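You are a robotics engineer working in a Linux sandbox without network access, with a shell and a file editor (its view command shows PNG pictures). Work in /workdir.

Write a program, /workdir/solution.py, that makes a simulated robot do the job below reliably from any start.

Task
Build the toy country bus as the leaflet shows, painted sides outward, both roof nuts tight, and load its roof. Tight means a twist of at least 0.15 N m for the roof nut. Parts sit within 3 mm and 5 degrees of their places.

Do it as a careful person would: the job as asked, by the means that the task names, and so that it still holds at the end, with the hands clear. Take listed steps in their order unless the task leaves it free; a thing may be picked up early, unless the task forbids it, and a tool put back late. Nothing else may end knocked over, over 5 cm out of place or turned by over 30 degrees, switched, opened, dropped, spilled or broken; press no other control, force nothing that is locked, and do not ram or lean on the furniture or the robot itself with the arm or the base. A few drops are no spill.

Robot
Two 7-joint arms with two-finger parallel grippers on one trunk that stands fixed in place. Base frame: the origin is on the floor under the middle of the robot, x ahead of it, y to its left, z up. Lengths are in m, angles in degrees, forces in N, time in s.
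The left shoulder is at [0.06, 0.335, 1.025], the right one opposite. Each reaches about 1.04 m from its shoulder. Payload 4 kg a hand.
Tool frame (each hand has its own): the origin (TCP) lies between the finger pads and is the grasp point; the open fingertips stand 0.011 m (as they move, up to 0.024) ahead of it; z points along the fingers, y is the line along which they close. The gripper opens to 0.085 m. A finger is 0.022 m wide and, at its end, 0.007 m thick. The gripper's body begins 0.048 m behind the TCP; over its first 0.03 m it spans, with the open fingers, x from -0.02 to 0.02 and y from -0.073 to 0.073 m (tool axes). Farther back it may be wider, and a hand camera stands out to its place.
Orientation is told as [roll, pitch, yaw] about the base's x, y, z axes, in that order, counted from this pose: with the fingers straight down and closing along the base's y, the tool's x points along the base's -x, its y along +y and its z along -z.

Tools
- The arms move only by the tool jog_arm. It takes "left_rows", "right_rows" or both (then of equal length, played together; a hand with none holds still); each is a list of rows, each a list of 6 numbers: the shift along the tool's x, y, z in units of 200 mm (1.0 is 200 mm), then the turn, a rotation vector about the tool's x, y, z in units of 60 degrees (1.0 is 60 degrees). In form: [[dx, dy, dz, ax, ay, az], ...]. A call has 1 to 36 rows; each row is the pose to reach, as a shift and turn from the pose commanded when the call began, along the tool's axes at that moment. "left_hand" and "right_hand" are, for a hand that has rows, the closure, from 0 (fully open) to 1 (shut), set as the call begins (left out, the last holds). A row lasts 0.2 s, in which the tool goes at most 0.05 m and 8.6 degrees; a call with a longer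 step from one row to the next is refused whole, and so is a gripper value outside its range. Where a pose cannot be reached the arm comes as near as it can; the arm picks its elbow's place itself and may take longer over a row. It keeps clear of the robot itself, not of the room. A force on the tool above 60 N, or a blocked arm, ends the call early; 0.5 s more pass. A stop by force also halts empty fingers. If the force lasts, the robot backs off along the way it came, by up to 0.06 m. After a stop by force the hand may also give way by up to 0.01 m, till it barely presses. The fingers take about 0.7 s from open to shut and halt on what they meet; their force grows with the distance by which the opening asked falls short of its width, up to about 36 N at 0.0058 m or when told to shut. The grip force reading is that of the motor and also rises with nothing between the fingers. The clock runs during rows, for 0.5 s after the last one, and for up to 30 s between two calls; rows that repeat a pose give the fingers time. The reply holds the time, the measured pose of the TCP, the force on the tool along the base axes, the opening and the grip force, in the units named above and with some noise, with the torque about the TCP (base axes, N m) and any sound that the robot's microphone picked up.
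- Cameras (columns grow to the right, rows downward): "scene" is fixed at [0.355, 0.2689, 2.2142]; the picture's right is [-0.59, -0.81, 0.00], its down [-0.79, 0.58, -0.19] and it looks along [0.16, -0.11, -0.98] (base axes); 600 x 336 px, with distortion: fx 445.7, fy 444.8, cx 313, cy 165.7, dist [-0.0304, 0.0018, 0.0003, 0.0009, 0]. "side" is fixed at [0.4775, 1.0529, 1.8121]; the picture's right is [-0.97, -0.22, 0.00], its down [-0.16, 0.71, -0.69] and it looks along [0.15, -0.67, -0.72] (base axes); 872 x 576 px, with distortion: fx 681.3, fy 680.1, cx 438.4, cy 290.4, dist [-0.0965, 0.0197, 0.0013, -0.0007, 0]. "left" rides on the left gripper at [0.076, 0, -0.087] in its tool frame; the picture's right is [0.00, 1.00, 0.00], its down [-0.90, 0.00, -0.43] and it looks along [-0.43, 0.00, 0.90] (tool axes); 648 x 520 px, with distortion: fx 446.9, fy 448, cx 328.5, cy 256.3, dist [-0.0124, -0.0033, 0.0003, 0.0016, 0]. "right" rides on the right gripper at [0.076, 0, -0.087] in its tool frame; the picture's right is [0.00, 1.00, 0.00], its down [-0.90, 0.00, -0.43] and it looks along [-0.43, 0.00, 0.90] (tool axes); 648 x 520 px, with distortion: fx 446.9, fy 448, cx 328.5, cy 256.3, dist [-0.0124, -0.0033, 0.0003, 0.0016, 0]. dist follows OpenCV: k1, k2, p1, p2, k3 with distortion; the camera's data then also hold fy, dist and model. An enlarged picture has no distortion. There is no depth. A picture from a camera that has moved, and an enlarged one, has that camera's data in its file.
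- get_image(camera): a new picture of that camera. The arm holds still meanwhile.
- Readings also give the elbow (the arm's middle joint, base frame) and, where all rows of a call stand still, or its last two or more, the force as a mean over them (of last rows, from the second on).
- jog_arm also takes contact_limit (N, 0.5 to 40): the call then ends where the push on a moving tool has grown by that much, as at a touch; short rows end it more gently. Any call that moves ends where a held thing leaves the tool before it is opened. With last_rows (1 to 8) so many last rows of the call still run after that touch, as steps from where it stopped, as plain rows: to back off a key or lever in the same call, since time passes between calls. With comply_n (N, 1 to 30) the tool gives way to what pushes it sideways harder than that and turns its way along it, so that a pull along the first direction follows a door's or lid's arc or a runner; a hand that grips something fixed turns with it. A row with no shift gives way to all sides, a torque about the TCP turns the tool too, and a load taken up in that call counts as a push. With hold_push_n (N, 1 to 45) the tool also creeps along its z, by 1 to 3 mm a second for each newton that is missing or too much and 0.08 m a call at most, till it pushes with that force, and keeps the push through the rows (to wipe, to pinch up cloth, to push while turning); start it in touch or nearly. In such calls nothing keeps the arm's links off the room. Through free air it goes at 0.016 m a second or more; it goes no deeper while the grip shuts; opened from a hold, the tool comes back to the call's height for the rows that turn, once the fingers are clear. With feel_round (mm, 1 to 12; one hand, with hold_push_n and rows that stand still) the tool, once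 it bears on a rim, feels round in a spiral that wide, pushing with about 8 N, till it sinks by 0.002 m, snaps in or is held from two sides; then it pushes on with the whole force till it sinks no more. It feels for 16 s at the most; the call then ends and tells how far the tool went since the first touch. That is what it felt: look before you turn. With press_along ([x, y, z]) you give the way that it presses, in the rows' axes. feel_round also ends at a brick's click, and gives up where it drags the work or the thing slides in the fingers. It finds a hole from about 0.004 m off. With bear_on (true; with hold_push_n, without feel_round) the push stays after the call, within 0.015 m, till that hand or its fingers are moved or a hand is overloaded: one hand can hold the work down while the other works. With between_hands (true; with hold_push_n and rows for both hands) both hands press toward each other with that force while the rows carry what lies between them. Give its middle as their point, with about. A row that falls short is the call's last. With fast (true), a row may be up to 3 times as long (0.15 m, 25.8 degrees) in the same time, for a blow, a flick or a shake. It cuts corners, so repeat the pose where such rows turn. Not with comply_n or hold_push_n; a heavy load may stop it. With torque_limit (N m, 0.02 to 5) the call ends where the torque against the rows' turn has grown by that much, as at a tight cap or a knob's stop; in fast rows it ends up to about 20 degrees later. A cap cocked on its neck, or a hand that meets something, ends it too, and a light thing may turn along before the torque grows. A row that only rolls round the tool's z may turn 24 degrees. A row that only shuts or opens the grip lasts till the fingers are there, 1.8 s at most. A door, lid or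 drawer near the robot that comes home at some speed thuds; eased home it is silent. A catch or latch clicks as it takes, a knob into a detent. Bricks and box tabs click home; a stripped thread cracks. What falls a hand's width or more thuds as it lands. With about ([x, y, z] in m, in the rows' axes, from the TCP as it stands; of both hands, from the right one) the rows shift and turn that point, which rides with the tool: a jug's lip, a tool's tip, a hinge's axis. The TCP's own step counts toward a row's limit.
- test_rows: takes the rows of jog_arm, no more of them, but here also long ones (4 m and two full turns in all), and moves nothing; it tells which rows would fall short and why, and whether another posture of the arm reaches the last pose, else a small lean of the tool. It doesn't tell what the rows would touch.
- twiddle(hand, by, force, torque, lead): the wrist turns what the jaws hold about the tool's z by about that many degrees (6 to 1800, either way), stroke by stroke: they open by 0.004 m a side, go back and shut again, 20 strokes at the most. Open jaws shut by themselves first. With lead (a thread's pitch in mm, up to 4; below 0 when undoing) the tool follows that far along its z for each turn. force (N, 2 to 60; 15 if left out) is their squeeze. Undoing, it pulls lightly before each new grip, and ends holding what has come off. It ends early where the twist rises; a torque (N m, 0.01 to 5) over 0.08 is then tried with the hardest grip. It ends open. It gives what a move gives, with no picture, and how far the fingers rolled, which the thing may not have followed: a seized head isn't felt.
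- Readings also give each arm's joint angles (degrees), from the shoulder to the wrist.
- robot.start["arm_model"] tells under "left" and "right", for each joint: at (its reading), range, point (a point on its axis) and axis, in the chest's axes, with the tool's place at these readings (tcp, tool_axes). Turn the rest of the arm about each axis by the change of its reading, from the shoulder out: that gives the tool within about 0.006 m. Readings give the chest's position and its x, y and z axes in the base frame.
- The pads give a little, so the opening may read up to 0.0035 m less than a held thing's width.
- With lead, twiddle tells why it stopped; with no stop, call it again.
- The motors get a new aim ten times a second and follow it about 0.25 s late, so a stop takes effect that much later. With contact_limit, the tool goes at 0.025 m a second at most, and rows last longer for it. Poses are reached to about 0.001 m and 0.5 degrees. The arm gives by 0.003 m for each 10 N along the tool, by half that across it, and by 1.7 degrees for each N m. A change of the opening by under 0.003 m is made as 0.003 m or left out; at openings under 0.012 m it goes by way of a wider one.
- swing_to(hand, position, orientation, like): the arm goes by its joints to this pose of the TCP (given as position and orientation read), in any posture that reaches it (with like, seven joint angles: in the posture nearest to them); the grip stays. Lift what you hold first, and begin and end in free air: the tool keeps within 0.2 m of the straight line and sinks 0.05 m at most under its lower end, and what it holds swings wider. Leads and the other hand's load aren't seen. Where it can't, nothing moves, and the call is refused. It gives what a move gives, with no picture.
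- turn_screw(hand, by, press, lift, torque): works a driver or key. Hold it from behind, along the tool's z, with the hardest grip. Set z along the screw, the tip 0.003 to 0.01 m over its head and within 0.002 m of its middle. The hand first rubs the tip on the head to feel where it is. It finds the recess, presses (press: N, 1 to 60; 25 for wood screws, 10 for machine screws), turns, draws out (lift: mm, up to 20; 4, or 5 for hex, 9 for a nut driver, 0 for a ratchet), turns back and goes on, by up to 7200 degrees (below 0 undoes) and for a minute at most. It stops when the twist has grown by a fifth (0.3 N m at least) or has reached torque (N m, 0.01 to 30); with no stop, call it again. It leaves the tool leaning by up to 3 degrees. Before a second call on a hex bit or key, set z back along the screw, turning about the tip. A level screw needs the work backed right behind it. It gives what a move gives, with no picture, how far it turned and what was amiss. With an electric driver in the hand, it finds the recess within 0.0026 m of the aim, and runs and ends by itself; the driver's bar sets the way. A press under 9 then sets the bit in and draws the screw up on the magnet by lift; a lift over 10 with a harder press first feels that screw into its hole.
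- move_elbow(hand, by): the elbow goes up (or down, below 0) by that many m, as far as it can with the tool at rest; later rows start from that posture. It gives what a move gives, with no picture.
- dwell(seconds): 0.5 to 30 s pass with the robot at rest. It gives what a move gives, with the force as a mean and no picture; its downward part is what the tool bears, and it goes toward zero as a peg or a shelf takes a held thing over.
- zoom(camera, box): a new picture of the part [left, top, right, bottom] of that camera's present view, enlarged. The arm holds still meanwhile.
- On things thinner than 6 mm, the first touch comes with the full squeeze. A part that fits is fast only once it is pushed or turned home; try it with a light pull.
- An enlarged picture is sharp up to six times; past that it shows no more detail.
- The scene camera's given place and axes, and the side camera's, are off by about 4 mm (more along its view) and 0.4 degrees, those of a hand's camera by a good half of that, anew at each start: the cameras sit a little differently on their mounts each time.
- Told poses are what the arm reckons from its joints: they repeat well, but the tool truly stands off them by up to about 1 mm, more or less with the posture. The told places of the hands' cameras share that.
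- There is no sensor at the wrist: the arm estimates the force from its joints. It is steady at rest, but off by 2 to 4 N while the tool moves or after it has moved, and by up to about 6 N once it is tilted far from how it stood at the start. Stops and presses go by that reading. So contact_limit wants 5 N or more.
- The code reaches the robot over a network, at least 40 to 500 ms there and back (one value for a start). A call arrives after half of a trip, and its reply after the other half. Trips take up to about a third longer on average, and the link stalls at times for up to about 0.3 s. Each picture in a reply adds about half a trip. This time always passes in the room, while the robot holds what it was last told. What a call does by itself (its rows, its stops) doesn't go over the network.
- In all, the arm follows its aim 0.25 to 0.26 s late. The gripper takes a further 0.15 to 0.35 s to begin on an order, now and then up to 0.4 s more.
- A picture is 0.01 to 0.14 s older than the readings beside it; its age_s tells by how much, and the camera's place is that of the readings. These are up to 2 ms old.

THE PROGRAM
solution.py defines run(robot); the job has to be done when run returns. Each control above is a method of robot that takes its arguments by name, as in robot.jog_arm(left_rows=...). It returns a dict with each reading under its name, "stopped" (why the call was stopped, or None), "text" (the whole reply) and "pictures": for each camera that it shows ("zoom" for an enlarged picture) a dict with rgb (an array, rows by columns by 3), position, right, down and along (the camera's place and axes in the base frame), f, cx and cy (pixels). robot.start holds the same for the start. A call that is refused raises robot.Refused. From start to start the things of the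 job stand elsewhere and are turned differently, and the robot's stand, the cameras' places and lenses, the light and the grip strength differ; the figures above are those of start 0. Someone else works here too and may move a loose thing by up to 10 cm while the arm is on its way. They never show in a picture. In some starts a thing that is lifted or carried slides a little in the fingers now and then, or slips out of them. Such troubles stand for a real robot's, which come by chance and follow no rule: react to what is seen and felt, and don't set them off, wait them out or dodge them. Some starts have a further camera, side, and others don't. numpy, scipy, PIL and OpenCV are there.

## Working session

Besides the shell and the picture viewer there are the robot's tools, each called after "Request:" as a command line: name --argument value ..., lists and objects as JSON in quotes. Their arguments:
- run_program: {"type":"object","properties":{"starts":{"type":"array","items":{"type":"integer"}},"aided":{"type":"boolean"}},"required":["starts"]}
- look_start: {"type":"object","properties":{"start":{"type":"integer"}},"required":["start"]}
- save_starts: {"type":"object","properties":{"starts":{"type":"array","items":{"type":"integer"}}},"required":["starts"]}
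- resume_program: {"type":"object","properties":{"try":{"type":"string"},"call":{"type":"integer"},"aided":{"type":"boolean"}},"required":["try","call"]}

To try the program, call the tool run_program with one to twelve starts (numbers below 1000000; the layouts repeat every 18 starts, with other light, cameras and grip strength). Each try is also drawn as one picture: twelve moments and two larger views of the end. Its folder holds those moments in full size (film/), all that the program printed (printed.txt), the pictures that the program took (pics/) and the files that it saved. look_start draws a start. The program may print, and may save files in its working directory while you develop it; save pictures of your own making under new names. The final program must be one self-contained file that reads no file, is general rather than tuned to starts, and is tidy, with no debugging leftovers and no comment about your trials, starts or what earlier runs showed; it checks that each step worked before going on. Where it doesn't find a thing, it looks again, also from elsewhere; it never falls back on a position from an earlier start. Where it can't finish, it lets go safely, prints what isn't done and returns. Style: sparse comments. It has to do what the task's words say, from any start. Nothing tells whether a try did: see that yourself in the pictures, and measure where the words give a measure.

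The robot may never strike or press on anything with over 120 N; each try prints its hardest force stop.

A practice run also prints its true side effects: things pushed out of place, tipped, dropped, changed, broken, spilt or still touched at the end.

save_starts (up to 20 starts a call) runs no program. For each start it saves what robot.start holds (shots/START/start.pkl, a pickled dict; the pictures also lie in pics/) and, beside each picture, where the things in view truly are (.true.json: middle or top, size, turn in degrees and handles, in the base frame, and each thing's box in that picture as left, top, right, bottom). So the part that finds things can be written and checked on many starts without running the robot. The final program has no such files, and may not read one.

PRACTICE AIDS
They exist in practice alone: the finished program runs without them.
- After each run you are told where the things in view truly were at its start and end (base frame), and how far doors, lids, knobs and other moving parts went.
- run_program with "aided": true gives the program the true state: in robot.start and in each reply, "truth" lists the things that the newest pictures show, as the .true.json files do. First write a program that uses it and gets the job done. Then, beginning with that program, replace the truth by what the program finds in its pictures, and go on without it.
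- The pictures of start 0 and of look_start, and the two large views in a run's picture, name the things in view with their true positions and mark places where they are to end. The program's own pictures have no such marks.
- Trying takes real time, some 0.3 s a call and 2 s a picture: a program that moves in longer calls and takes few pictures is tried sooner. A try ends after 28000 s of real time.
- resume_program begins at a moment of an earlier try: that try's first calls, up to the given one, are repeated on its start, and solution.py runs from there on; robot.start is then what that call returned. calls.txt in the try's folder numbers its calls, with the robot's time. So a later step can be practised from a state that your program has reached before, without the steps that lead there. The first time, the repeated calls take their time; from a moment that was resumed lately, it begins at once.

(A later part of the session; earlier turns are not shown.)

```bash
cd /workdir && cat src/p0_head.py src/p1_shapes.py src/p2_models.py
```

```text
"""Builds the toy country bus: finds the parts with the hand cameras, fits them in the
leaflet's order, tightens the roof nuts and loads the roof."""
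import collections
import functools
import itertools

import cv2
import numpy as np
from scipy.optimize import least_squares
from scipy.spatial import ConvexHull
from scipy.spatial.transform import Rotation

MM = 1e-3
UP = np.array([0.0, 0.0, 1.0])
HANDS = ('left', 'right')


# ---------------------------------------------------------------- frames

def unit(v):
    v = np.asarray(v, float)
    return v / np.maximum(np.linalg.norm(v, axis=-1, keepdims=True), 1e-12)


def frame(position=(0, 0, 0), axes=None):
    T = np.eye(4)
    T[:3, 3] = position
    if axes is not None:
        T[:3, :3] = axes
    return T


def turn(axis, degrees):
    return frame(axes=Rotation.from_euler(axis, degrees, degrees=True).as_matrix())


def upright(x, y, z, yaw):
    return frame((x, y, z)) @ turn('z', yaw)


def raised(T, height):
    return frame(height * UP) @ T


def inv(T):
    return frame(-T[:3, :3].T @ T[:3, 3], T[:3, :3].T)


def apply(T, points):
    return np.asarray(points) @ T[:3, :3].T + T[:3, 3]


def twist(step):
    return frame(step[:3], Rotation.from_rotvec(step[3:]).as_matrix())


def untwist(T):
    return np.r_[T[:3, 3], Rotation.from_matrix(T[:3, :3]).as_rotvec()]


def gap(A, B):
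    """Distance (m) and angle (degrees) between two poses."""
    step = untwist(inv(A) @ B)
    return np.linalg.norm(step[:3]), np.degrees(np.linalg.norm(step[3:]))


def yaw_of(T):
    return np.degrees(np.arctan2(T[1, 0], T[0, 0]))


def wrap(degrees):
    return (degrees + 180) % 360 - 180


def spread(mm, degrees):
    return np.r_[np.ones(3) * mm * MM, np.radians(np.ones(3) * degrees)]


# ---------------------------------------------------------------- shapes (given in mm)

class Solid:
    """A convex piece. A decal is a flat patch of paint that faces one way."""

    def __init__(self, points, paint=None, bevel=0.0, decal=None):
        self.points = points = np.array(points, float) * MM
        self.paint, self.bevel, self.decal = paint, bevel * MM, decal
        self.hull = hull = ConvexHull(points)
        self.planes, face = np.unique(hull.equations.round(6) + 0.0, axis=0, return_inverse=True)
        self.edges = [(*points[np.delete(corners, k)], self.planes[face[i], :3], self.planes[face[j], :3])
                      for i, corners in enumerate(hull.simplices)
                      for k, j in enumerate(hull.neighbors[i]) if face[i] < face[j]]
        self.middle = (points.min(0) + points.max(0)) / 2
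        self.radius = np.linalg.norm(points - self.middle, axis=1).max()

    def holds(self, points):
        return (points @ self.planes[:, :3].T + self.planes[:, 3]).max(-1) < 0

    def moved(self, T):
        return Solid(apply(T, self.points) / MM, self.paint, self.bevel / MM,
                     None if self.decal is None else T[:3, :3] @ self.decal)

    def scatter(self, spacing):
        """Points strewn over the surface, with their normals."""
        chance = np.random.default_rng(1)
        corners = self.points[self.hull.simplices]
        area = np.linalg.norm(np.cross(corners[:, 1] - corners[:, 0], corners[:, 2] - corners[:, 0]), axis=1) / 2
        face = np.searchsorted(area.cumsum(), np.arange(0.5 * spacing ** 2, area.sum(), spacing ** 2))
        shares = chance.dirichlet((1, 1, 1), len(face))
        return np.einsum('ij,ijk->ik', shares, corners[face]), self.hull.equations[face, :3]

    def sample(self, spacing):
        """Points along the edges and, more thinly, on the faces."""
        edges = [np.linspace(a, b, int(np.linalg.norm(b - a) / spacing) + 2)[1:-1] for a, b, _, _ in self.edges]
        return np.vstack([self.points, self.scatter(2 * spacing)[0], *edges])


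def box(x, y, z, paint=None, bevel=0.0, decal=None):
    x, y, z = [(-s, s) if np.isscalar(s) else s for s in (x, y, z)]
    return Solid(list(itertools.product(x, y, z)), paint, bevel, decal)


def lathe(centre, profile, paint=None, axis=2, sides=16, decal=None):
    """A body turned about an axis, from (place along the axis, radius) pairs."""
    angles = (np.arange(sides) + 0.5) * 2 * np.pi / sides
    rings = [np.insert(np.c_[np.cos(angles), np.sin(angles)] * r + centre, axis, h, axis=1) for h, r in profile]
    return Solid(np.vstack(rings), paint, decal=decal)


def disc(centre, z, radius, paint):
    return lathe(centre, [(z, radius), (z + 0.05, radius)], paint, sides=20, decal=(0, 0, 1))


def peg(x, y, z):
    return lathe((x, y), [(z, 3), (z + 7.5, 3), (z + 9, 1.6)], 'peg', sides=12)


def stud(z):
    return lathe((0, 0), [(z, 2.95), (z + 15, 2.95), (z + 16, 2.0)], 'brass', sides=12)


class Shape:
    """Solids in a part's own frame: x to the bus's rear, z up, origin between its holes.

    mark is the paint that tells the part's front from its back."""

    def __init__(self, solids, spacing=2.5, mark=None):
        self.solids, self.mark = solids, mark
        self.body = [s for s in solids if s.decal is None]
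        self.points = np.vstack([s.points for s in self.body])
        self.middle = (self.points.min(0) + self.points.max(0)) / 2
        self.radius = np.linalg.norm(self.points - self.middle, axis=1).max()
        rows = []
        for owner, solid in enumerate(self.body + [s for s in solids if s.decal is not None]):
            for a, b, n1, n2 in solid.edges:
                length = np.linalg.norm(b - a)
                if solid.decal is not None:
                    if max(n1 @ solid.decal, n2 @ solid.decal) < 0.99:
                        continue
                    n1 = n2 = np.array(solid.decal, float)
                count = max(1, int(length / (spacing * MM)) - 1)
                inset = solid.bevel * (n1 + n2) / (1 + n1 @ n2)
                smooth = solid.decal is None and n1 @ n2 > 0.85
                for k in range(count):
                    rows.append(np.r_[a + (b - a) * (k + 1) / (count + 1) - inset, unit(b - a), n1, n2,
                                      solid.bevel, smooth, min(1.0, length / (spacing * MM)), owner])
        self.edge = np.array(rows)

    def skin(self):
        """Points on the outer surface, their normals and their paints."""
        spacing = np.sqrt(ConvexHull(self.points).area / 900)
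        points, normals, paints = [], [], []
        for solid in filter(lambda s: s.paint, self.solids):
            p, n = solid.scatter(spacing)
            bare = ~np.any([other.holds(p + 0.025 * MM * n) for other in self.solids], axis=0)
            points, normals, paints = points + [p[bare]], normals + [n[bare]], paints + [solid.paint] * bare.sum()
        return np.vstack(points), np.vstack(normals), np.array(paints)

    def cloud(self):
        return np.vstack([solid.sample(5 * MM) for solid in self.body])

    def holds(self, points):
        return np.any([solid.holds(points) for solid in self.body], axis=0)

    def outline(self, eye):
        """Points, directions and weights of the edges that face an eye given in this frame."""
        centre, along, n1, n2 = np.split(self.edge[:, :12], 4, axis=1)
        bevel, smooth, weight, owner = self.edge[:, 12:].T
        ray = unit(eye - centre)
        face1, face2 = (ray * n1).sum(1), (ray * n2).sum(1)
        rim = (face1 > 0) != (face2 > 0)
        crease = (face1 > 0) & (face2 > 0) & (smooth == 0)
        outward = unit(np.cross(along, ray))
        outward *= np.sign((outward * (n1 + n2)).sum(1))[:, None]
        points = centre + bevel[:, None] * np.where(rim[:, None], outward, unit(n1 + n2))
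        keep = (rim | crease) & (np.abs((along * ray).sum(1)) < 0.97)
        keep[keep] = ~hidden(self.body, points[keep], eye, -0.15 * MM, owner[keep])
        return points[keep], along[keep], (weight * np.where(crease & (bevel > 0), 0.3, 1.0))[keep]


def hidden(solids, points, eye, margin, owner=-1):
    """Which points have one of the solids between them and the eye."""
    ray = eye - points
    reach = unit(ray)
    blocked = np.zeros(len(points), bool)
    for k, solid in enumerate(solids):
        offset = solid.middle - points
        miss = (offset ** 2).sum(1) - np.maximum((offset * reach).sum(1), 0) ** 2
        near = np.flatnonzero((miss < (solid.radius + 2 * abs(margin)) ** 2) & ~blocked & (owner != k))
        if len(near):
            room = margin - solid.planes[:, 3] - points[near] @ solid.planes[:, :3].T
            rate = ray[near] @ solid.planes[:, :3].T
            t = room / np.where(np.abs(rate) < 1e-12, 1e-12, rate)
            enter = np.where(rate <= -1e-12, t, 0).max(1)
            leave = np.where(rate > -1e-12, t, 1).min(1)
            blocked[near] = enter < leave
    return blocked


SEAT_X = dict(green=-45.5, orange=-3.5, purple=38.5, teal=80.5)
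SCREEN_X, TAIL_X, BOARD_X, BOARD_Y = -84.5, 122.5, 19.0, 45.0
DECK_PEGS = ([(-158.6, -20), (-158.6, 20), (-135.6, 0), (-108.6, 0), (155.5, 14), (155.5, 38)]
             + [(x, y) for x in (SCREEN_X, TAIL_X) for y in (-30, 30)]
             + [(x, y) for x in SEAT_X.values() for y in (-22, 22)]
             + [(BOARD_X + x, y) for x in (-74.5, 74.5) for y in (-BOARD_Y, BOARD_Y)])
ROOF_PEGS = [(-122, -25), (-122, 25), (-58, 22), (-34, 22), (-58, -22), (-34, -22),
             (2, 24), (26, 24), (12, -22), (66, 0)]
ROOF_HOLES, ROOF_TOP = (-96.7, 110.3), 8.5


# The leaflet's steps: each part with what it stands on and its place there (mm, degrees).
STEPS = [('bonnet', 'chassis', (-122.1, 0, 0, 0)), ('grille', 'chassis', (-158.6, 0, 0, 0)),
         ('tailboard', 'chassis', (TAIL_X, 0, 0, 0)), ('windscreen', 'chassis', (SCREEN_X, 0, 0, 0)),
         *[(f'{paint} seat', 'chassis', (x, 0, 0, 0)) for paint, x in SEAT_X.items()],
         ('board', 'chassis', (BOARD_X, BOARD_Y, 0, 180)), ('board', 'chassis', (BOARD_X, -BOARD_Y, 0, 0)),
         ('roof', 'chassis', (SCREEN_X - ROOF_HOLES[0], 0, 88, 0)),
         *[('nut', 'roof', (x, 0, ROOF_TOP, 0)) for x in ROOF_HOLES],
         ('ladder', 'chassis', (155.5, 26, 0, 0)), ('crest', 'roof', (-122.2, 0, ROOF_TOP, 0)),
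         ('wheel', 'roof', (66.2, 0, ROOF_TOP, 0)), ('churn', 'roof', (12.1, -22, ROOF_TOP, 0)),
         ('suitcase', 'roof', (14.1, 24, ROOF_TOP, 0)), ('oranges', 'roof', (-46, 22, ROOF_TOP, 0)),
         ('sack', 'roof', (-46, -22, ROOF_TOP, 0))]
ROUND = ('nut', 'wheel', 'churn')
ALIKE_BOTH_WAYS = ('bonnet', 'ladder', 'suitcase', 'oranges', 'sack')


def seat(paint):
    return Shape([box(13, 37, (0, 20), paint), box((5, 13), 37, (20, 49.5), paint, 2.0)])


def make_shapes():
    arch = [(28, 28), (24.2, 34.5), (14, 39.3), (0, 41)]
    shapes = {
        'chassis': Shape(
            [box((-167.2, 168.2), 52, (-11.5, 0), 'wood'), box((-160, 150), 35, (-30, -12), 'black')]
            + [lathe((x, -28), [(s * 55.5, 19.5), (s * 58, 22), (s * 66, 22), (s * 68, 19.5)], 'black', axis=1, sides=24)
               for x in (-123, 74.5) for s in (-1, 1)]
            + [peg(x, y, 0) for x, y in DECK_PEGS], spacing=3.0),
        'bonnet': Shape([box(28, 28, (0, 28), 'red'), Solid([(x, s * y, z) for x in (-27.7, 27.7) for s in (-1, 1) for y, z in arch], 'red')]),
        'grille': Shape([box(7, 34, (0, 42), 'grey'), box((-17, -7), 45, (0.5, 10), 'black', 1.5)]
                        + [lathe((y, 28), [(-10, 5), (-7, 7)], 'yellow', axis=0) for y in (-22, 22)]),
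        'windscreen': Shape(
            [box(8, 50, (0, 44), 'yellow'), box(6, 50, (78, 88), 'yellow', 1.0), stud(88),
             lathe((-22, 32), [(8, 12), (12, 12)], 'black', axis=0)]
            + [box(5, y, (44, 78), 'yellow', 1.0) for y in ((-50, -40), (40, 50))] + [box(4.5, 3, (44, 78), 'yellow', 1.0)],
            mark='black'),
        'tailboard': Shape([box(8, 50, (0, 88), 'blue'), stud(88),
                            box((8, 8.05), 44, (8, 80), 'not blue', decal=(1, 0, 0))], mark='not blue'),
        'board': Shape([box(93.5, 6, (0, 22), 'cream'),
                        box(92, (-6.05, -6), (1, 21), 'not cream', decal=(0, -1, 0))], mark='not cream'),
        'roof': Shape(
            [box((-130, 129.4), 56, (0, ROOF_TOP), 'cream')] + [box((-72.7, 86.7), y, (ROOF_TOP, 22.6), 'red', 1.0) for y in ((-55.7, -49.6), (49.6, 55.7))]
            + [peg(x, y, ROOF_TOP) for x, y in ROOF_PEGS] + [disc((x, 0), ROOF_TOP, 3.7, 'black') for x in ROOF_HOLES], spacing=3.0),
        'nut': Shape([lathe((0, 0), [(2.5, 13), (12, 13)], 'brass', sides=12), lathe((0, 0), [(0, 7), (2.5, 7)], 'black'),
                      disc((0, 0), 12, 3.4, 'black')]),
        'ladder': Shape([box(11, 20, (0, 14), 'red')]
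                        + [box(4, y, (14, 104), 'red', 1.0) for y in ((-19, -13), (13, 19))]
                        + [box(3, 13, (z - 2.5, z + 2.5), 'cream', 1.0) for z in (30, 52, 74, 96)]),
        'crest': Shape([box(6, 42, (0, 22), 'green'),
                        box((-6.05, -6), 40, (2, 20), 'not green', decal=(-1, 0, 0))], mark='not green'),
        'wheel': Shape([lathe((0, 0), [(0, 22), (14, 22)], 'black', sides=24),
                        disc((0, 0), 14, 12.6, 'yellow'), disc((0, 0), 14.05, 3.5, 'black')]),
        'churn': Shape([lathe((0, 0), [(0, 13.8), (29, 13.8), (36.5, 9)], 'grey'),
                        lathe((0, 0), [(36.5, 9.2), (42.7, 9.2)], 'grey')]),
        'suitcase': Shape([box(24, 10, (0, 34), 'brown')]
                          + [box(x, 10.3, (2, 34.2), 'cream') for x in ((-16, -12), (12, 16))]),
        'oranges': Shape([box(21, 16, (0, 22), 'peg')]
                         + [lathe((x, y), [(22, 6.2), (25, 5.4), (27.3, 3.1), (28.2, 0.5)], 'orange', sides=8)
                            for x in (-13, 0, 13) for y in (-7.2, 7.2)]),
        'sack': Shape([box(21, 14, (0, 13), 'tan'), box(24, 17, (12.5, 30.5), 'tan', 7.5)]
                      + [box(17, y, (31, 31.05), 'green', decal=(0, 0, 1)) for y in ((-6.5, -3.5), (3.5, 6.5))]),
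        'table': Shape([box(350, 550, (-30, 0), 'table')], spacing=8.0),
        'leaflet': Shape([Solid([(x, y, z) for x in (-210, 210) for y, z in ((0, 0), (0, 5), (148, 262), (151, 260))], 'paper'),
                          box(210, (5, 190), (0, 3))], spacing=6.0),
    }
    shapes.update({f'{paint} seat': seat(paint) for paint in SEAT_X})
    return shapes


SHAPES = make_shapes()
```

```bash
cd /workdir && cat src/p3_fit.py src/p4_arm.py
```

```text
# ---------------------------------------------------------------- pictures and edge fitting

class View:
    """A picture, freed of distortion, with its camera's pose and the things that may block it."""

    def __init__(self, picture, mount=np.eye(4)):
        self.rgb = picture['rgb']
        self.K = np.array([[picture['f'], 0, picture['cx']],
                           [0, picture.get('fy', picture['f']), picture['cy']], [0, 0, 1.0]])
        if 'dist' in picture:
            self.rgb = cv2.undistort(self.rgb, self.K, np.array(picture['dist'], float))
        axes = Rotation.from_matrix(np.c_[picture['right'], picture['down'], picture['along']])
        self.told = frame(picture['position'], axes.as_matrix())
        self.pose = self.told @ mount
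        self.size = np.array(self.rgb.shape[1::-1])
        self.tone = np.log(self.rgb.astype(np.float32) + 40)
        self.blockers = []

    @property
    def eye(self):
        return self.pose[:3, 3]

    def project(self, points):
        local = apply(inv(self.pose), points)
        return (local / np.maximum(local[..., 2:], 1e-3)) @ self.K[:2].T

    def cast(self, pixel, z):
        """Where a pixel's ray meets the level z."""
        ray = self.pose[:3, :3] @ np.linalg.solve(self.K, np.r_[pixel, 1])
        return self.eye + ray * (z - self.eye[2]) / min(ray[2], -1e-3)

    def sees(self, points, others=()):
        pixels = self.project(points)
        seen = ((pixels > 6) & (pixels < self.size - 7)).all(1)
        for shape, T in [*self.blockers, *others]:
            back = inv(T)
            seen[seen] = ~hidden(shape.body, apply(back, points[seen]), apply(back, self.eye), 0.0)
        return seen


class Profiles:
    """Edge strength across a shape's outline in one view, and how the outline moves with the pose."""

    def __init__(self, view, shape, T, basis, sigma, others):
        points, along, weight = shape.outline(apply(inv(T), view.eye))
        points, along = apply(T, points), along @ T[:3, :3].T
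        seen = view.sees(points, others)
        points, along, self.weight = points[seen], along[seen], weight[seen]
        self.points, self.count = points, len(points)
        if not self.count:
            return
        pixels = view.project(points)
        tangent = unit(view.project(points + 1e-4 * along) - pixels)
        normal = tangent @ np.array([[0, 1.0], [-1.0, 0]])
        shift = np.stack([((view.project(points + 1e-5 * axis) - pixels) * normal).sum(1) / 1e-5
                          for axis in basis[:3, :3].T], 1)
        self.J = np.c_[shift, np.cross(apply(inv(basis), points), shift)]
        self.doubt = np.median(np.linalg.norm(self.J * sigma, axis=1))
        self.step = max(0.5, self.doubt / 6)
        self.offsets = np.arange(-30, 31) * self.step
        tone = cv2.GaussianBlur(view.tone, (0, 0), max(0.7, self.step))
        lines = 0
        for slide in (-1.5, 0, 1.5):
            grid = (pixels + slide * tangent)[:, None] + self.offsets[None, :, None] * normal[:, None]
            lines = lines + cv2.remap(tone, grid.astype(np.float32), None, cv2.INTER_LINEAR,
                                      borderMode=cv2.BORDER_REPLICATE) / 3
        slope = np.linalg.norm(np.gradient(lines, axis=1), axis=2) / self.step * max(1.0, self.step)
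        strength = slope ** 2 / (slope ** 2 + 0.04 ** 2)
        left, mid, right = slope[:, :-2], slope[:, 1:-1], slope[:, 2:]
        peak = (mid > left) & (mid >= right)
        self.peaks = np.pad(np.where(peak, strength[:, 1:-1], 0), ((0, 0), (1, 1)))
        bend = np.minimum(left - 2 * mid + right, -1e-9)
        self.places = self.offsets + np.pad(np.where(peak, (left - right) / (2 * bend), 0), ((0, 0), (1, 1))) * self.step

    def score(self, steps):
        blurred = cv2.GaussianBlur(self.peaks.astype(np.float32), (13, 1), 1.6)
        index = np.clip(np.rint(steps @ self.J.T / self.step).astype(int) + 30, 0, 60)
        return np.minimum(blurred, 0.25)[np.arange(self.count), index] @ self.weight

    def pull(self, step, width):
        """For each sample, the offset to the edges near it and the trust in that."""
        miss = self.places - (self.J @ step)[:, None]
        share = self.peaks * np.exp(-0.5 * (miss / (width * self.step)) ** 2)
        total = share.sum(1)
        return (share * miss).sum(1) / np.maximum(total, 1e-9), total / (total + 0.15)


def fit(shape, T, views, sigma, others=(), axes=None):
    """Moves the pose T until the shape's edges lie on those in the views.

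    sigma is the doubt in T along and about the axes (the base's if left out).
    Returns the pose and the share of the outline that found an edge."""
    chance = np.random.default_rng(0)
    basis = frame(apply(T, shape.middle), axes)
    total, quality = np.zeros(6), 0.0
    for scale in (1.0, 0.35, 0.1, 0.0):
        now = basis @ twist(total) @ inv(basis) @ T
        centre = basis @ frame(total[:3])
        sets = [Profiles(view, shape, now, centre, sigma * scale, others) for view in views]
        sets = [s for s in sets if s.count > 4]
        if not sets:
            return T, 0.0
        step = np.zeros(6)
        if max(s.doubt for s in sets) > 0.8:
            steps = chance.normal(size=(2500, 6)) * sigma * scale
            steps[0] = 0
            step = steps[np.argmax(sum(s.score(steps) for s in sets))]
        for width in (3.0, 2.5, 2.0, 1.5, 1.5, 1.5):
            H, g = np.diag(sigma ** -2.0), -(total + step) / sigma ** 2
            for s in sets:
                miss, trust = s.pull(step, width)
                w = trust * s.weight / (2.5 * s.step) ** 2
                H, g = H + s.J.T @ (s.J * w[:, None]), g + s.J.T @ (w * miss)
            step = step + np.linalg.solve(H, g)
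        quality = sum(s.pull(step, 2.0)[1] @ s.weight for s in sets) / sum(s.weight.sum() for s in sets) / 0.87
        total = np.r_[total[:3] + step[:3], untwist(twist(step) @ twist(total))[3:]]
    return basis @ twist(total) @ inv(basis) @ T, quality


# ---------------------------------------------------------------- the arms

DOWN = np.diag([-1.0, 1.0, -1.0, 1.0])
CAMERA = frame(np.array([75.8, 0, -86.75]) * MM) @ turn('y', -25.48) @ turn('z', 90)
WIDE = 85 * MM
UPPER_ARM, FOREARM, WRIST = 0.4208, 0.3143, 0.3095
STRETCH = UPPER_ARM + FOREARM - 5 * MM


class Trouble(Exception):
    """A step that did not work out."""


def tool_pose(position, yaw, lean=(0, 0)):
    """The hand pointing down, rolled by yaw, then tipped by a level rotation vector (degrees)."""
    return twist(np.r_[position, np.radians(lean), 0]) @ turn('z', yaw) @ DOWN


def fingertip(width):
    """How far the fingertips stand ahead of the TCP at this opening."""
    return np.sqrt((57.15 * MM) ** 2 - (width / 2 - 5 * MM) ** 2) - 32.5 * MM


def pads(width):
    half, tip = width / 2 / MM, fingertip(width) / MM
    profile = [(10.85, tip - 37.1), (10.85, tip - 4), (10.3, tip - 2), (8.85, tip - 0.55), (6.85, tip)]
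    return [Solid([(s * x, side * (half + y), z) for x, z in profile for s in (-1, 1) for y in layer])
            for side in (-1, 1) for layer in ((0, 1.5), (1.5, 6.7))]


@functools.lru_cache(None)
def gripper(millimetres):
    """The hand's solids in the tool frame at an opening."""
    h, t = millimetres / 2, fingertip(millimetres * MM) / MM
    links = [(7.5, [(h + 6, t - 6), (h + 13.5, t - 15), (h + 13.5, t - 38), (h + 6, t - 38)]),
             (14.5, [(h + 6, t - 36), (h + 15, t - 33), (h + 33, t - 41), (h + 33, t - 56), (h + 3, t - 50)]),
             (15.0, [(h + 34, t - 42), (h + 20, t - 50), (45, -96), (68, -96), (max(66, h + 34), -68)]),
             (19.5, [(h + 2, t - 38), (h + 15, t - 38), (h + 15, t - 52), (22, -90), (4, -90), (h + 1, t - 48)])]
    fingers = [Solid([(s * x, side * y, z) for y, z in profile for s in (-1, 1)])
               for x, profile in links for side in (-1, 1)]
    camera = Solid([(x, y, z) for x, z in ((58, -93), (88, -80), (104, -110), (85, -140), (30, -140)) for y in (-19, 19)])
    return Shape(pads(millimetres * MM) + fingers + [
        box(22, 40, (-100, -47)), lathe((0, 0), [(-140, 41), (-76, 41)]), box((-58, -28), 19, (-126, -81)), camera,
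        lathe((0, 0), [(-360, 50), (-140, 50)]), box((0, 90), 48, (-200, -133))], spacing=1000)


class Arm:
    def __init__(self, robot, hand):
        self.robot, self.hand = robot, hand
        self.side = 1 if hand == 'left' else -1
        self.shoulder = np.array(robot.start['chest position']) + robot.start['arm_model'][hand]['point'][1]
        self.note(robot.start)
        self.aim, self.readings = self.pose, 1
        self.mount, self.bias = np.eye(4), np.eye(4)
        self.held, self.grip, self.span = None, None, None

    def note(self, reply):
        turned = Rotation.from_euler('xyz', reply[f'{self.hand}_orientation'], degrees=True)
        self.pose = frame(reply[f'{self.hand}_position'], turned.as_matrix()) @ DOWN
        self.width = reply[f'{self.hand}_gripper_width']
        self.roll = reply[f'{self.hand}_joint angles'][6]
        self.force = np.array(reply[f'{self.hand}_ft_force'])

    @property
    def tool(self):
        """The tool's pose as the camera's data tell it, which differs a little from the readings."""
        return self.pose @ self.bias

    def attitude(self, T):
        """The yaw and lean that tool_pose takes, with the yaw within the last joint's travel."""
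        axis = np.cross(-UP, T[:3, 2])
        lean = unit(axis) * np.arctan2(np.linalg.norm(axis), -T[2, 2])
        middle = 180 + self.bearing(T) - (self.side * self.roll if T is self.aim else 0)
        yaw = yaw_of(twist(np.r_[0, 0, 0, -lean]) @ T @ DOWN)
        return middle + wrap(yaw - middle), np.degrees(lean[:2])

    def bearing(self, T):
        x, y, _ = T[:3, 3] - WRIST * T[:3, 2] - self.shoulder
        return np.degrees(np.arctan2(y, x))

    def slack(self, T):
        """How far the pose lies within this arm's reach (m); below zero it is out of reach."""
        reach = T[:3, 3] - WRIST * T[:3, 2] - self.shoulder
        distance = np.linalg.norm(reach)
        slack = STRETCH - distance
        if slack < 0:
            return slack
        ahead = reach / distance
        along = (UPPER_ARM ** 2 - FOREARM ** 2 + distance ** 2) / (2 * distance)
        elbow = along * ahead + np.sqrt(max(UPPER_ARM ** 2 - along ** 2, 0)) * unit(UP - ahead[2] * ahead)
        bend = np.degrees(np.arccos(np.clip(unit(reach - elbow) @ T[:3, 2], -1, 1)))
        roll = abs(self.attitude(T)[0] - 180 - self.bearing(T))
        return min(slack, (110 - bend) * 3 * MM, (135 - roll) * 3 * MM, distance - 0.33)

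    def ease(self, T):
        """The slack at a pose and at the height that it is entered from."""
        slack = self.slack(raised(T, 30 * MM))
        return min(slack, self.slack(T)) if slack > -15 * MM else slack

    def within(self, T):
        """The pose, drawn level toward the shoulder if it is too far off."""
        reach = T[:3, 3] - WRIST * T[:3, 2] - self.shoulder
        level = np.sqrt(max(STRETCH ** 2 - reach[2] ** 2, 0))
        return frame(unit(reach * (1, 1, 0)) * min(0, level - np.hypot(*reach[:2]))) @ T

    def viewpoint(self, eye, target):
        """The easiest pose that puts the camera at eye, looking at the target."""
        along = unit(np.subtract(target, eye))
        right = unit(np.cross(along, (1, 0, 0.01)))
        camera = frame(eye, np.c_[right, np.cross(along, right), along])
        poses = [camera @ turn('z', roll) @ inv(CAMERA) for roll in range(0, 360, 15)]
        return max(poses, key=lambda T: min(self.slack(T), 30 * MM) + 0.002 * T[0, 0] - 0.03 * T[2, 2])

    def line(self, start, goal, step=45 * MM):
        """Poses from one to the other in steps that a row can take."""
        (yaw0, lean0), (yaw1, lean1) = self.attitude(start), self.attitude(goal)
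        swing = np.hypot(yaw1 - yaw0, np.linalg.norm(lean1 - lean0))
        shift = goal[:3, 3] - start[:3, 3]
        count = int(max(np.linalg.norm(shift) / step, swing / 7.5)) + 1
        return [tool_pose(start[:3, 3] + s * shift, yaw0 + s * (yaw1 - yaw0), lean0 + s * (lean1 - lean0))
                for s in np.arange(1, count + 1) / count]

    def follow(self, poses, opening=None, **options):
        """Runs through the poses. Returns why it ended early, or None."""
        if opening is not None:
            options[f'{self.hand}_hand'] = float(np.clip(1 - opening / WIDE, 0, 1))
        count = next((k for k, T in enumerate(poses) if k == 36 or (k and gap(self.aim, T)[1] > 165)), len(poses))
        rows = [(untwist(inv(self.aim) @ T) / np.repeat([0.2, np.pi / 3], 3)).tolist() for T in poses[:count]]
        reply = self.robot.jog_arm(**{f'{self.hand}_rows': rows}, **options)
        self.note(reply)
        stopped = reply['stopped'] or ('out of reach' if 'out of reach' in reply['text'] else None)
        if stopped:
            self.aim, self.readings = self.pose, 0
            return stopped
        self.aim = poses[count - 1]
        return self.follow(poses[count:], **options) if count < len(poses) else None

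    def glide(self, goal, opening=None, step=45 * MM, **options):
        poses = self.line(self.aim, goal @ inv(self.bias), step)
        return self.follow([self.within(T) for T in poses], opening, **options)

    def settle(self):
        """In free air, draws the reckoned command toward the readings; a stop leaves it unsure."""
        self.readings += 1
        self.aim = self.aim @ twist(untwist(inv(self.aim) @ self.pose) * max(0.15, 1 / (self.readings + 0.3)))

    def jaws(self, opening):
        self.follow([self.aim], opening)
        return self.width

    def picture(self):
        return self.robot.get_image(camera=self.hand)['pictures'][self.hand]

    def view(self, picture):
        """The picture as a view that knows where this hand was."""
        view = View(picture, self.mount)
        view.tool = view.told @ inv(CAMERA)
        view.blockers = [(Shape(gripper(round(self.width / MM)).body[:12], spacing=1000), view.tool)]
        return view

    def look(self):
        view = self.view(self.picture())
        self.bias = inv(self.pose) @ view.tool
        return view

    def calibrate(self, pictures):
        """Finds how the camera sits on its mount from where the open fingers show."""
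        views = [View(picture) for picture in pictures]
        for view in views:
            view.pose = CAMERA
        shift, _ = fit(Shape(pads(85.3 * MM), spacing=1.5), np.eye(4), views, spread(1.9, 0.2))
        self.mount = inv(CAMERA) @ inv(shift) @ CAMERA
```

```bash
cd /workdir && cat src/p5_find.py src/p6_plan.py
```

```text
# ---------------------------------------------------------------- finding things by colour and outline

# Hue, saturation and log brightness, in a picture balanced so that the table top reads TABLE_TONE,
# then the spreads of saturation, hue (as a distance in the colour plane) and brightness.
TABLE_TONE = np.array([0.84, 0.93, 1.0])
PAINTS = dict(
    table=(210, 0.16, -0.05, 0.05, 0.025, 0.3), shadow=(203, 0.13, -0.8, 0.04, 0.025, 0.35),
    red=(2, 0.6, 0.05, 0.13, 0.06, 0.5), orange=(25, 0.53, 0.15, 0.12, 0.06, 0.4),
    yellow=(45, 0.44, 0.1, 0.13, 0.05, 0.45), brass=(41, 0.45, -0.2, 0.11, 0.05, 0.55),
    wood=(31, 0.33, 0.25, 0.07, 0.04, 0.3), peg=(28, 0.43, -0.35, 0.1, 0.05, 0.55),
    tan=(44, 0.28, -0.05, 0.09, 0.05, 0.5), brown=(13, 0.39, -0.55, 0.1, 0.05, 0.55),
    green=(137, 0.37, -0.3, 0.12, 0.07, 0.55), teal=(186, 0.52, -0.25, 0.13, 0.05, 0.55),
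    blue=(223, 0.55, -0.15, 0.11, 0.05, 0.6), purple=(270, 0.41, -0.35, 0.12, 0.06, 0.55),
    cream=(190, 0.035, 0.45, 0.05, 0.03, 0.3), paper=(25, 0.08, 0.35, 0.07, 0.04, 0.3),
    grey=(210, 0.06, 0.35, 0.045, 0.025, 0.3), black=(0, 0.02, -1.7, 0.18, 0.15, 0.5))


def silhouette(view, shape, T, grow=0):
    mask = np.zeros(view.rgb.shape[:2], np.uint8)
    for solid in shape.body:
        pixels = np.clip(view.project(apply(T, solid.points)), -4000, 4000)
        cv2.fillConvexPoly(mask, cv2.convexHull(np.rint(pixels).astype(np.int32)), 1)
    return cv2.dilate(mask, np.ones((2 * grow + 1,) * 2, np.uint8)) > 0


def table_grid(table, step, inset=10 * MM):
    """Places on the table top, in rows from its near edge."""
    x, y, _ = SHAPES['table'].points.max(0) - inset
    return apply(table, np.stack(np.meshgrid(np.arange(-x, x, step), np.arange(-y, y, step), 0, indexing='ij'), -1)[:, :, 0])


def on_table(table, points, inset=0.0):
    return (np.abs(apply(inv(table), points)[..., :2]) < SHAPES['table'].points.max(0)[:2] - inset).all(-1)


class Colours:
    """How much each pixel of a view speaks for a paint rather than for the table or anything else."""

    def __init__(self, view, table):
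        self.view = view
        self.open = np.ones(view.rgb.shape[:2], bool)
        for shape, T in view.blockers:
            self.open &= ~silhouette(view, shape, T, 3)
        self.ground = silhouette(view, SHAPES['table'], table)
        rgb = cv2.GaussianBlur(view.rgb.astype(np.float32), (0, 0), 0.8) + 4
        index, usable = self.index(table_grid(table, 8 * MM)[:50].reshape(-1, 3))
        tones = np.log(rgb.reshape(-1, 3)[index[usable]])
        tones = np.c_[tones - tones.mean(1, keepdims=True), tones.mean(1) / 8]
        mode = max(tones[::20], key=lambda tone: (np.linalg.norm(tones - tone, axis=1) < 0.03).sum())
        mode = tones[np.linalg.norm(tones - mode, axis=1) < 0.04].mean(0)
        rgb *= TABLE_TONE / np.exp(mode[:3] + 8 * mode[3])
        value = rgb.max(2)
        self.chroma = (rgb @ np.exp(2j * np.pi * np.arange(3) / 3) / value).astype(np.complex64)
        self.value = np.log(value)
        self.plain = TABLE_TONE @ np.exp(2j * np.pi * np.arange(3) / 3)
        self.rest = np.logaddexp(np.logaddexp(self.density('table') - 0.7, self.density('shadow') - 3), -2.0)
        self.maps = {}

    def density(self, paint):
        hue, saturation, value, *widths = PAINTS[paint]
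        off = self.chroma * np.exp(-1j * np.radians(hue)) - saturation
        far = sum((d / w) ** 2 for d, w in zip((off.real, off.imag, self.value - value), widths))
        return -0.5 * far - np.log(15.7 * np.prod(widths))

    def evidence(self, paint):
        if paint not in self.maps:
            if paint.startswith('not '):
                odds = np.minimum(-self.evidence(paint[4:]), -self.evidence('table'))
            else:
                odds = np.tanh((self.density(paint) - (0 if paint == 'table' else self.rest)).ravel() / 2)
            self.maps[paint] = odds.astype(np.float32)
        return self.maps[paint]

    def index(self, points):
        """Each point's pixel, and whether that shows anything not yet accounted for."""
        pixels = np.rint(self.view.project(points)).astype(int)
        inside = ((pixels >= 0) & (pixels < self.view.size)).all(-1)
        index = np.where(inside, pixels[..., 1] * self.view.size[0] + pixels[..., 0], 0)
        return index, inside & self.open.ravel()[index]


def colour_score(sights, shape, rotation, places, count=None, only=None):
    """How well the paints agree with the views, for a shape turned so and put at each of the places.

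    Returns the summed evidence and its mean."""
    points, normals, paints = shape.skin
    total, weight = np.zeros(len(places)), np.zeros(len(places))
    for sight in sights:
        eye = (sight.view.eye - places.mean(0)) @ rotation
        facing = (unit(eye - points) * normals).sum(1)
        keep = np.flatnonzero((facing > 0.1) & (paints == (only or paints)))
        stride = max(1, len(keep) // count) if count else 1
        keep = keep[::stride] if count else keep[~hidden(shape.body, points[keep], eye, -0.1 * MM)]
        index, usable = sight.index(places[:, None] + points[keep] @ rotation.T)
        share = usable * facing[keep] * stride / np.linalg.norm(eye) / (paints == (only or paints)).sum()
        for paint in set(paints[keep]):
            columns = paints[keep] == paint
            total += (sight.evidence(paint)[index[:, columns]] * share[:, columns]).sum(1)
        weight += share.sum(1)
    return total, total / (weight + 0.2)


def apron_score(sights, shape, T):
    """How far the thing's surroundings look like bare table."""
    total, weight = 0.0, 40.0
    for sight in sights:
        ring = silhouette(sight.view, shape, T, 6) & ~silhouette(sight.view, shape, T, 2) & sight.open & sight.ground
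        total, weight = total + (np.abs(sight.chroma[ring] - sight.plain) < 0.12).sum() * 2 - ring.sum(), weight + ring.sum()
    return total / weight


def mark_score(sights, shape, T):
    """How much better the shape's mark shows as it stands than turned half round."""
    ahead, behind = [colour_score(sights, shape, U[:3, :3], U[None, :3, 3], only=shape.mark)[1][0]
                     for U in (T, T @ turn('z', 180))]
    return ahead - behind


def suspects(sights, shape, rest, table, count):
    """The places on the table where the shape's chief paint shows most."""
    points, _, paints = shape.skin
    paint = max(sorted(set(paints)), key=list(paints).count)
    step = 4 * MM
    grid, heat = table_grid(table, step), 0
    for height in np.percentile(apply(rest, points[paints == paint])[:, 2], (35, 70, 97)):
        grid[..., 2] = height
        total, weight = 0, 0.5
        for sight in sights:
            index, usable = sight.index(grid)
            usable &= sight.ground.ravel()[index]
            total, weight = total + usable * (sight.evidence(paint)[index] + 1) / 2, weight + usable
        heat = heat + (total / weight) ** 2
    width = 0.3 * shape.radius / step
    heat = cv2.GaussianBlur(heat, (0, 0), width) - 0.8 * cv2.GaussianBlur(heat, (0, 0), 3 * width)
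    for _ in range(count):
        best = np.unravel_index(heat.argmax(), heat.shape)
        if heat[best] < 0.01:
            return
        yield grid[best] * (1, 1, 0)
        heat[np.linalg.norm(grid - grid[best], axis=2) < 0.8 * shape.radius] = 0


def sweep(sights, shape, T, step, yaws):
    """For each turn of the pose about its middle, the level shift at which the colours agree best."""
    offsets = np.array(list(itertools.product(np.arange(-5, 6) * step, np.arange(-5, 6) * step, [0])))
    middle = frame(apply(T, shape.middle))
    tries = []
    for yaw in yaws:
        U = middle @ turn('z', yaw) @ inv(middle) @ T
        sums, means = colour_score(sights, shape, U[:3, :3], offsets + U[:3, 3], 70)
        tries.append((sums.max(), means[sums.argmax()], frame(offsets[sums.argmax()]) @ U))
    return sorted(tries, key=lambda t: -t[0])


def judge(sights, shape, T, others):
    """Fits a guessed pose to the edges and rates it by them, its colours and its surroundings."""
    views, step = [s.view for s in sights], max(3 * MM, shape.radius / 15)
    doubt = np.r_[step, step, 1 * MM, np.radians([0.2, 0.2, 4])]
    T, _ = fit(shape, T, views, doubt, others)
    T, quality = fit(shape, T, views, doubt / 3, others)
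    colours = colour_score(sights, shape, T[:3, :3], T[None, :3, 3])[1][0]
    return quality + colours + 0.5 * apron_score(sights, shape, T), T


def search(sights, shape, rest, table, others, yaws):
    """The likely poses of a shape that lies on the table as rest has it, best first, with their merit."""
    rest = frame(table[2, 3] * UP - apply(rest, shape.middle) * (1, 1, 0) - apply(rest, shape.points)[:, 2].min() * UP) @ rest
    step = max(2 * MM, shape.radius / 15)
    guesses = []
    for place in suspects(sights, shape, rest, table, 6):
        near = [s for s in sights if s.index(apply(frame(place) @ rest, shape.points))[1].any()]
        tries = sweep(near, shape, frame(place) @ rest, step, yaws)
        flipped = [t for t in tries if gap(t[2], tries[0][2])[1] > 135]
        for _, score, T in tries[:1] + flipped[:1]:
            for share in (1, 0.5) if score > -0.2 else ():
                _, score, T = sweep(near, shape, T, share * step, np.arange(-2, 3) * 3 * share)[0]
            if on_table(table, apply(T, shape.middle)):
                guesses.append((score, T, near))
    guesses = sorted(guesses, key=lambda g: -g[0])[:6]
    return sorted((judge(near, shape, T, others) for score, T, near in guesses if score > 0), key=lambda f: -f[0])


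# ---------------------------------------------------------------- room for the hand, and ways to grasp

MARGINS = np.array([1, 2, 3, 5, 8, 12]) * MM
Plan = collections.namedtuple('Plan', 'merit arm start goal grasp width opening')


class Relief:
    """The height of all that stands on the table, in 1 mm cells, widened by each of the margins."""

    def __init__(self, placed, table):
        self.corner = table[:2, 3] - (0.45, 0.65)
        height = np.full((900, 1300), table[2, 3], np.float32)
        for shape, T in placed:
            for solid in shape.body:
                cells = self.cells(apply(T, solid.points))
                (i, j), (k, m) = cells.min(0), cells.max(0) + 1
                places = np.stack(np.mgrid[i:k, j:m], -1) * MM + self.corner
                normals = solid.planes[:, :3] @ T[:3, :3].T
                rate = np.where(np.abs(normals[:, 2]) < 1e-6, 1e-6, normals[:, 2])
                levels = (normals @ T[:3, 3] - solid.planes[:, 3] - places @ normals[:, :2].T) / rate
                top, bottom = levels[..., rate > 0].min(-1), levels[..., rate < 0].max(-1)
                height[i:k, j:m] = np.maximum(height[i:k, j:m], np.where(top >= bottom, top, 0))
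        self.maps = []
        for margin, step in zip(MARGINS, np.diff(MARGINS, prepend=0)):
            size = 2 * round(step / MM) + 1
            height = cv2.dilate(height, cv2.getStructuringElement(cv2.MORPH_ELLIPSE, (size, size)))
            self.maps.append(height + np.float32(0.5 * MM + 0.4 * margin))

    def cells(self, points):
        return np.clip(np.rint((points[..., :2] - self.corner) / MM).astype(np.int32), 0, (899, 1299))

    def lift(self, points, grade=-1):
        """How far a cloud of points must rise to keep that margin; below zero it may sink."""
        cells = self.cells(points)
        return (self.maps[grade][cells[..., 0], cells[..., 1]] - points[..., 2]).max(-1)


@functools.lru_cache(None)
def hand_cloud(millimetres):
    """Points on the fingers, and on the rest of the hand, in the tool frame."""
    solids = gripper(millimetres).body
    return (np.vstack([solid.sample(4 * MM) for solid in solids[1:6:2] + [solids[0], solids[2], solids[4]]]),
            np.vstack([solid.sample((9 if solid.radius < 0.1 else 20) * MM) for solid in solids[6:]]))


def hand_lift(relief, opening, axes, places, grade):
    """How far the hand, turned so and put at each of the places, must rise to keep a margin."""
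    fingers, rest = hand_cloud(round(min(opening, WIDE) / MM))
    return np.maximum(relief.lift(places[:, None] + fingers @ axes.T, grade),
                      relief.lift(places[:, None] + rest @ axes.T, min(grade + 2, len(MARGINS) - 1)))


@functools.lru_cache(None)
def faces(shape):
    """Pairs of opposite faces that the pads can take: axis, middle, width, and a 1 mm map of them.

    The map reads 1 where both pads bear, and far below zero where something stands in their way."""
    spans = {(axis, *np.round([solid.points[:, axis].min(), solid.points[:, axis].max()], 4))
             for solid in shape.body if solid.radius > 15 * MM for axis in range(3)}
    spans |= {(axis, -high, high) for axis, low, high in spans if (axis, -high, -low) in spans}
    found = []
    for axis, low, high in sorted(spans):
        if 5.5 * MM < high - low < 76 * MM:
            plane = np.delete(np.arange(3), axis)
            corner, end = shape.points.min(0)[plane] - 1.5 * MM, shape.points.max(0)[plane] + 2 * MM
            grid = np.stack(np.meshgrid(*map(np.arange, corner, end, (MM, MM)), indexing='ij'), -1)
            inside = [shape.holds(np.insert(grid, axis, level, -1))
                      for level in (low + 0.6 * MM, high - 0.6 * MM, low - 0.8 * MM, high + 0.8 * MM)]
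            bearing = (inside[0] & inside[1]) - 1000.0 * (inside[2] | inside[3])
            if (bearing > 0).sum() > 50:
                found.append((axis, (low + high) / 2, high - low, corner, bearing))
    return found


def holds(shape, up, leans, is_round):
    """Ways to hold a shape whose up is given: width, tool axes, TCP places and their merits, in its frame."""
    for axis, middle, width, corner, bearing in faces(shape):
        closing = np.eye(3)[axis]
        if abs(closing @ up) > 0.2 or (is_round and axis == 0 and abs(up[2]) > 0.9):
            continue
        plane = np.delete(np.arange(3), axis)
        rise = unit(up - closing * (closing @ up))
        side = np.cross(closing, rise)
        patch = np.insert(corner + np.argwhere(bearing > 0) * MM, axis, middle, 1)
        top, tip = (patch @ rise).max(), fingertip(width)
        centre = np.clip(shape.middle @ side, (patch @ side).min(), (patch @ side).max())
        u, v = np.meshgrid(centre + np.arange(-25, 26, 2.5) * MM, top + np.arange(-10 * MM, tip, MM), indexing='ij')
        places = closing * middle + u.reshape(-1, 1) * side + v.reshape(-1, 1) * rise
        s, t = np.mgrid[-10:11:2, 1:37:2].reshape(2, -1) * MM
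        for lean in np.radians(leans):
            ahead = side * np.sin(lean) - rise * np.cos(lean)
            across = np.cross(closing, ahead)
            pad = places[:, None] + s[:, None] * across + (tip - t)[:, None] * ahead
            cells = np.clip(np.rint((pad[..., plane] - corner) / MM).astype(int), 0, np.array(bearing.shape) - 1)
            touch = bearing[cells[..., 0], cells[..., 1]]
            area = 4 * np.where(touch > 0, t < 30 * MM, touch).sum(1)
            good = area > 30
            if good.any():
                share = np.maximum(touch[good], 0) / np.maximum(touch[good], 0).sum(1, keepdims=True)
                arm = np.einsum('ij,ijk->ik', share, pad[good]) - shape.middle
                merit = (4 * np.sqrt(np.minimum(area[good], 300) / 300) - 0.08 * np.abs(arm @ side) / MM
                         - 0.01 * np.abs(arm @ rise) / MM - 0.1 * np.maximum(share @ t / MM - 16, 0) - 1.5 * lean ** 2)
                if is_round:
                    merit -= 0.3 * np.maximum(np.abs((places[good] - shape.middle) @ across) / MM - 4, 0)
                for sign in (1, -1):
                    yield width, np.c_[sign * across, sign * closing, ahead], places[good], merit


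def room(relief, T, axes, places, openings):
    """For each TCP place on a part at T, the number of margins that the hand keeps there."""
    places = apply(T, places)
    _, first, column = np.unique(relief.cells(places) @ (1300, 1), return_index=True, return_inverse=True)
    kept = np.zeros(len(places), int)
    for grade, opening in enumerate(openings):
        floor = places[first, 2] + hand_lift(relief, opening, T[:3, :3] @ axes, places[first], grade)
        kept += (kept == grade) & (places[:, 2] >= floor[column])
        if kept.max() <= grade:
            break
    return kept


def best_plan(arms, shape, starts, goals, before, after, leans=range(-50, 51, 5)):
    """The best way to take a part from one of its start poses to one of the goals, or None.

    Starts and goals are (pose, cost) pairs. before and after are the reliefs at the two ends."""
    worth = np.array([-np.inf, -3.0, -1.2, -0.5, 0.0])
    best = None
    for width, axes, places, merit in holds(shape, starts[0][0][2, :3], leans, len(starts) > 2):
        if best and merit.max() < best.merit:
            continue
        openings = [width + 2 * margin + 2 * MM for margin in MARGINS[:4] if width + 2 * margin <= WIDE]
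        ends = [(starts, before, openings), (goals, after, [width + 4.5 * MM] * 4)]
        sample, rooms = frame(places[merit.argmax()], axes), {}
        for arm in arms:
            total, picks = merit, []
            for end, (poses, relief, widths) in enumerate(ends):
                values = np.full((len(poses), len(places)), -np.inf)
                for k, (T, cost) in enumerate(poses):
                    tool = T @ sample
                    slack = arm.ease(tool) if tool[2, 2] < -0.6 and abs(tool[2, 1]) < 0.2 else -1
                    if slack > -15 * MM:
                        if (end, k) not in rooms:
                            rooms[end, k] = room(relief, T, axes, places, widths)
                        values[k] = worth[rooms[end, k]] - cost + min(slack - 25 * MM, 0) / (25 * MM)
                total, picks = total + values.max(0), picks + [values.argmax(0)]
                if total.max() < (best.merit if best else -20):
                    break
            else:
                for n in np.argsort(-total)[:12]:
                    grasp, start, goal = frame(places[n], axes), starts[picks[0][n]][0], goals[picks[1][n]][0]
                    if total[n] > (best.merit if best else -20) and min(arm.ease(start @ grasp), arm.ease(goal @ grasp)) > 0:
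                        best = Plan(total[n], arm, start, goal, grasp, width, min(WIDE, openings[rooms[0, picks[0][n]][n] - 1]))
    return best
```

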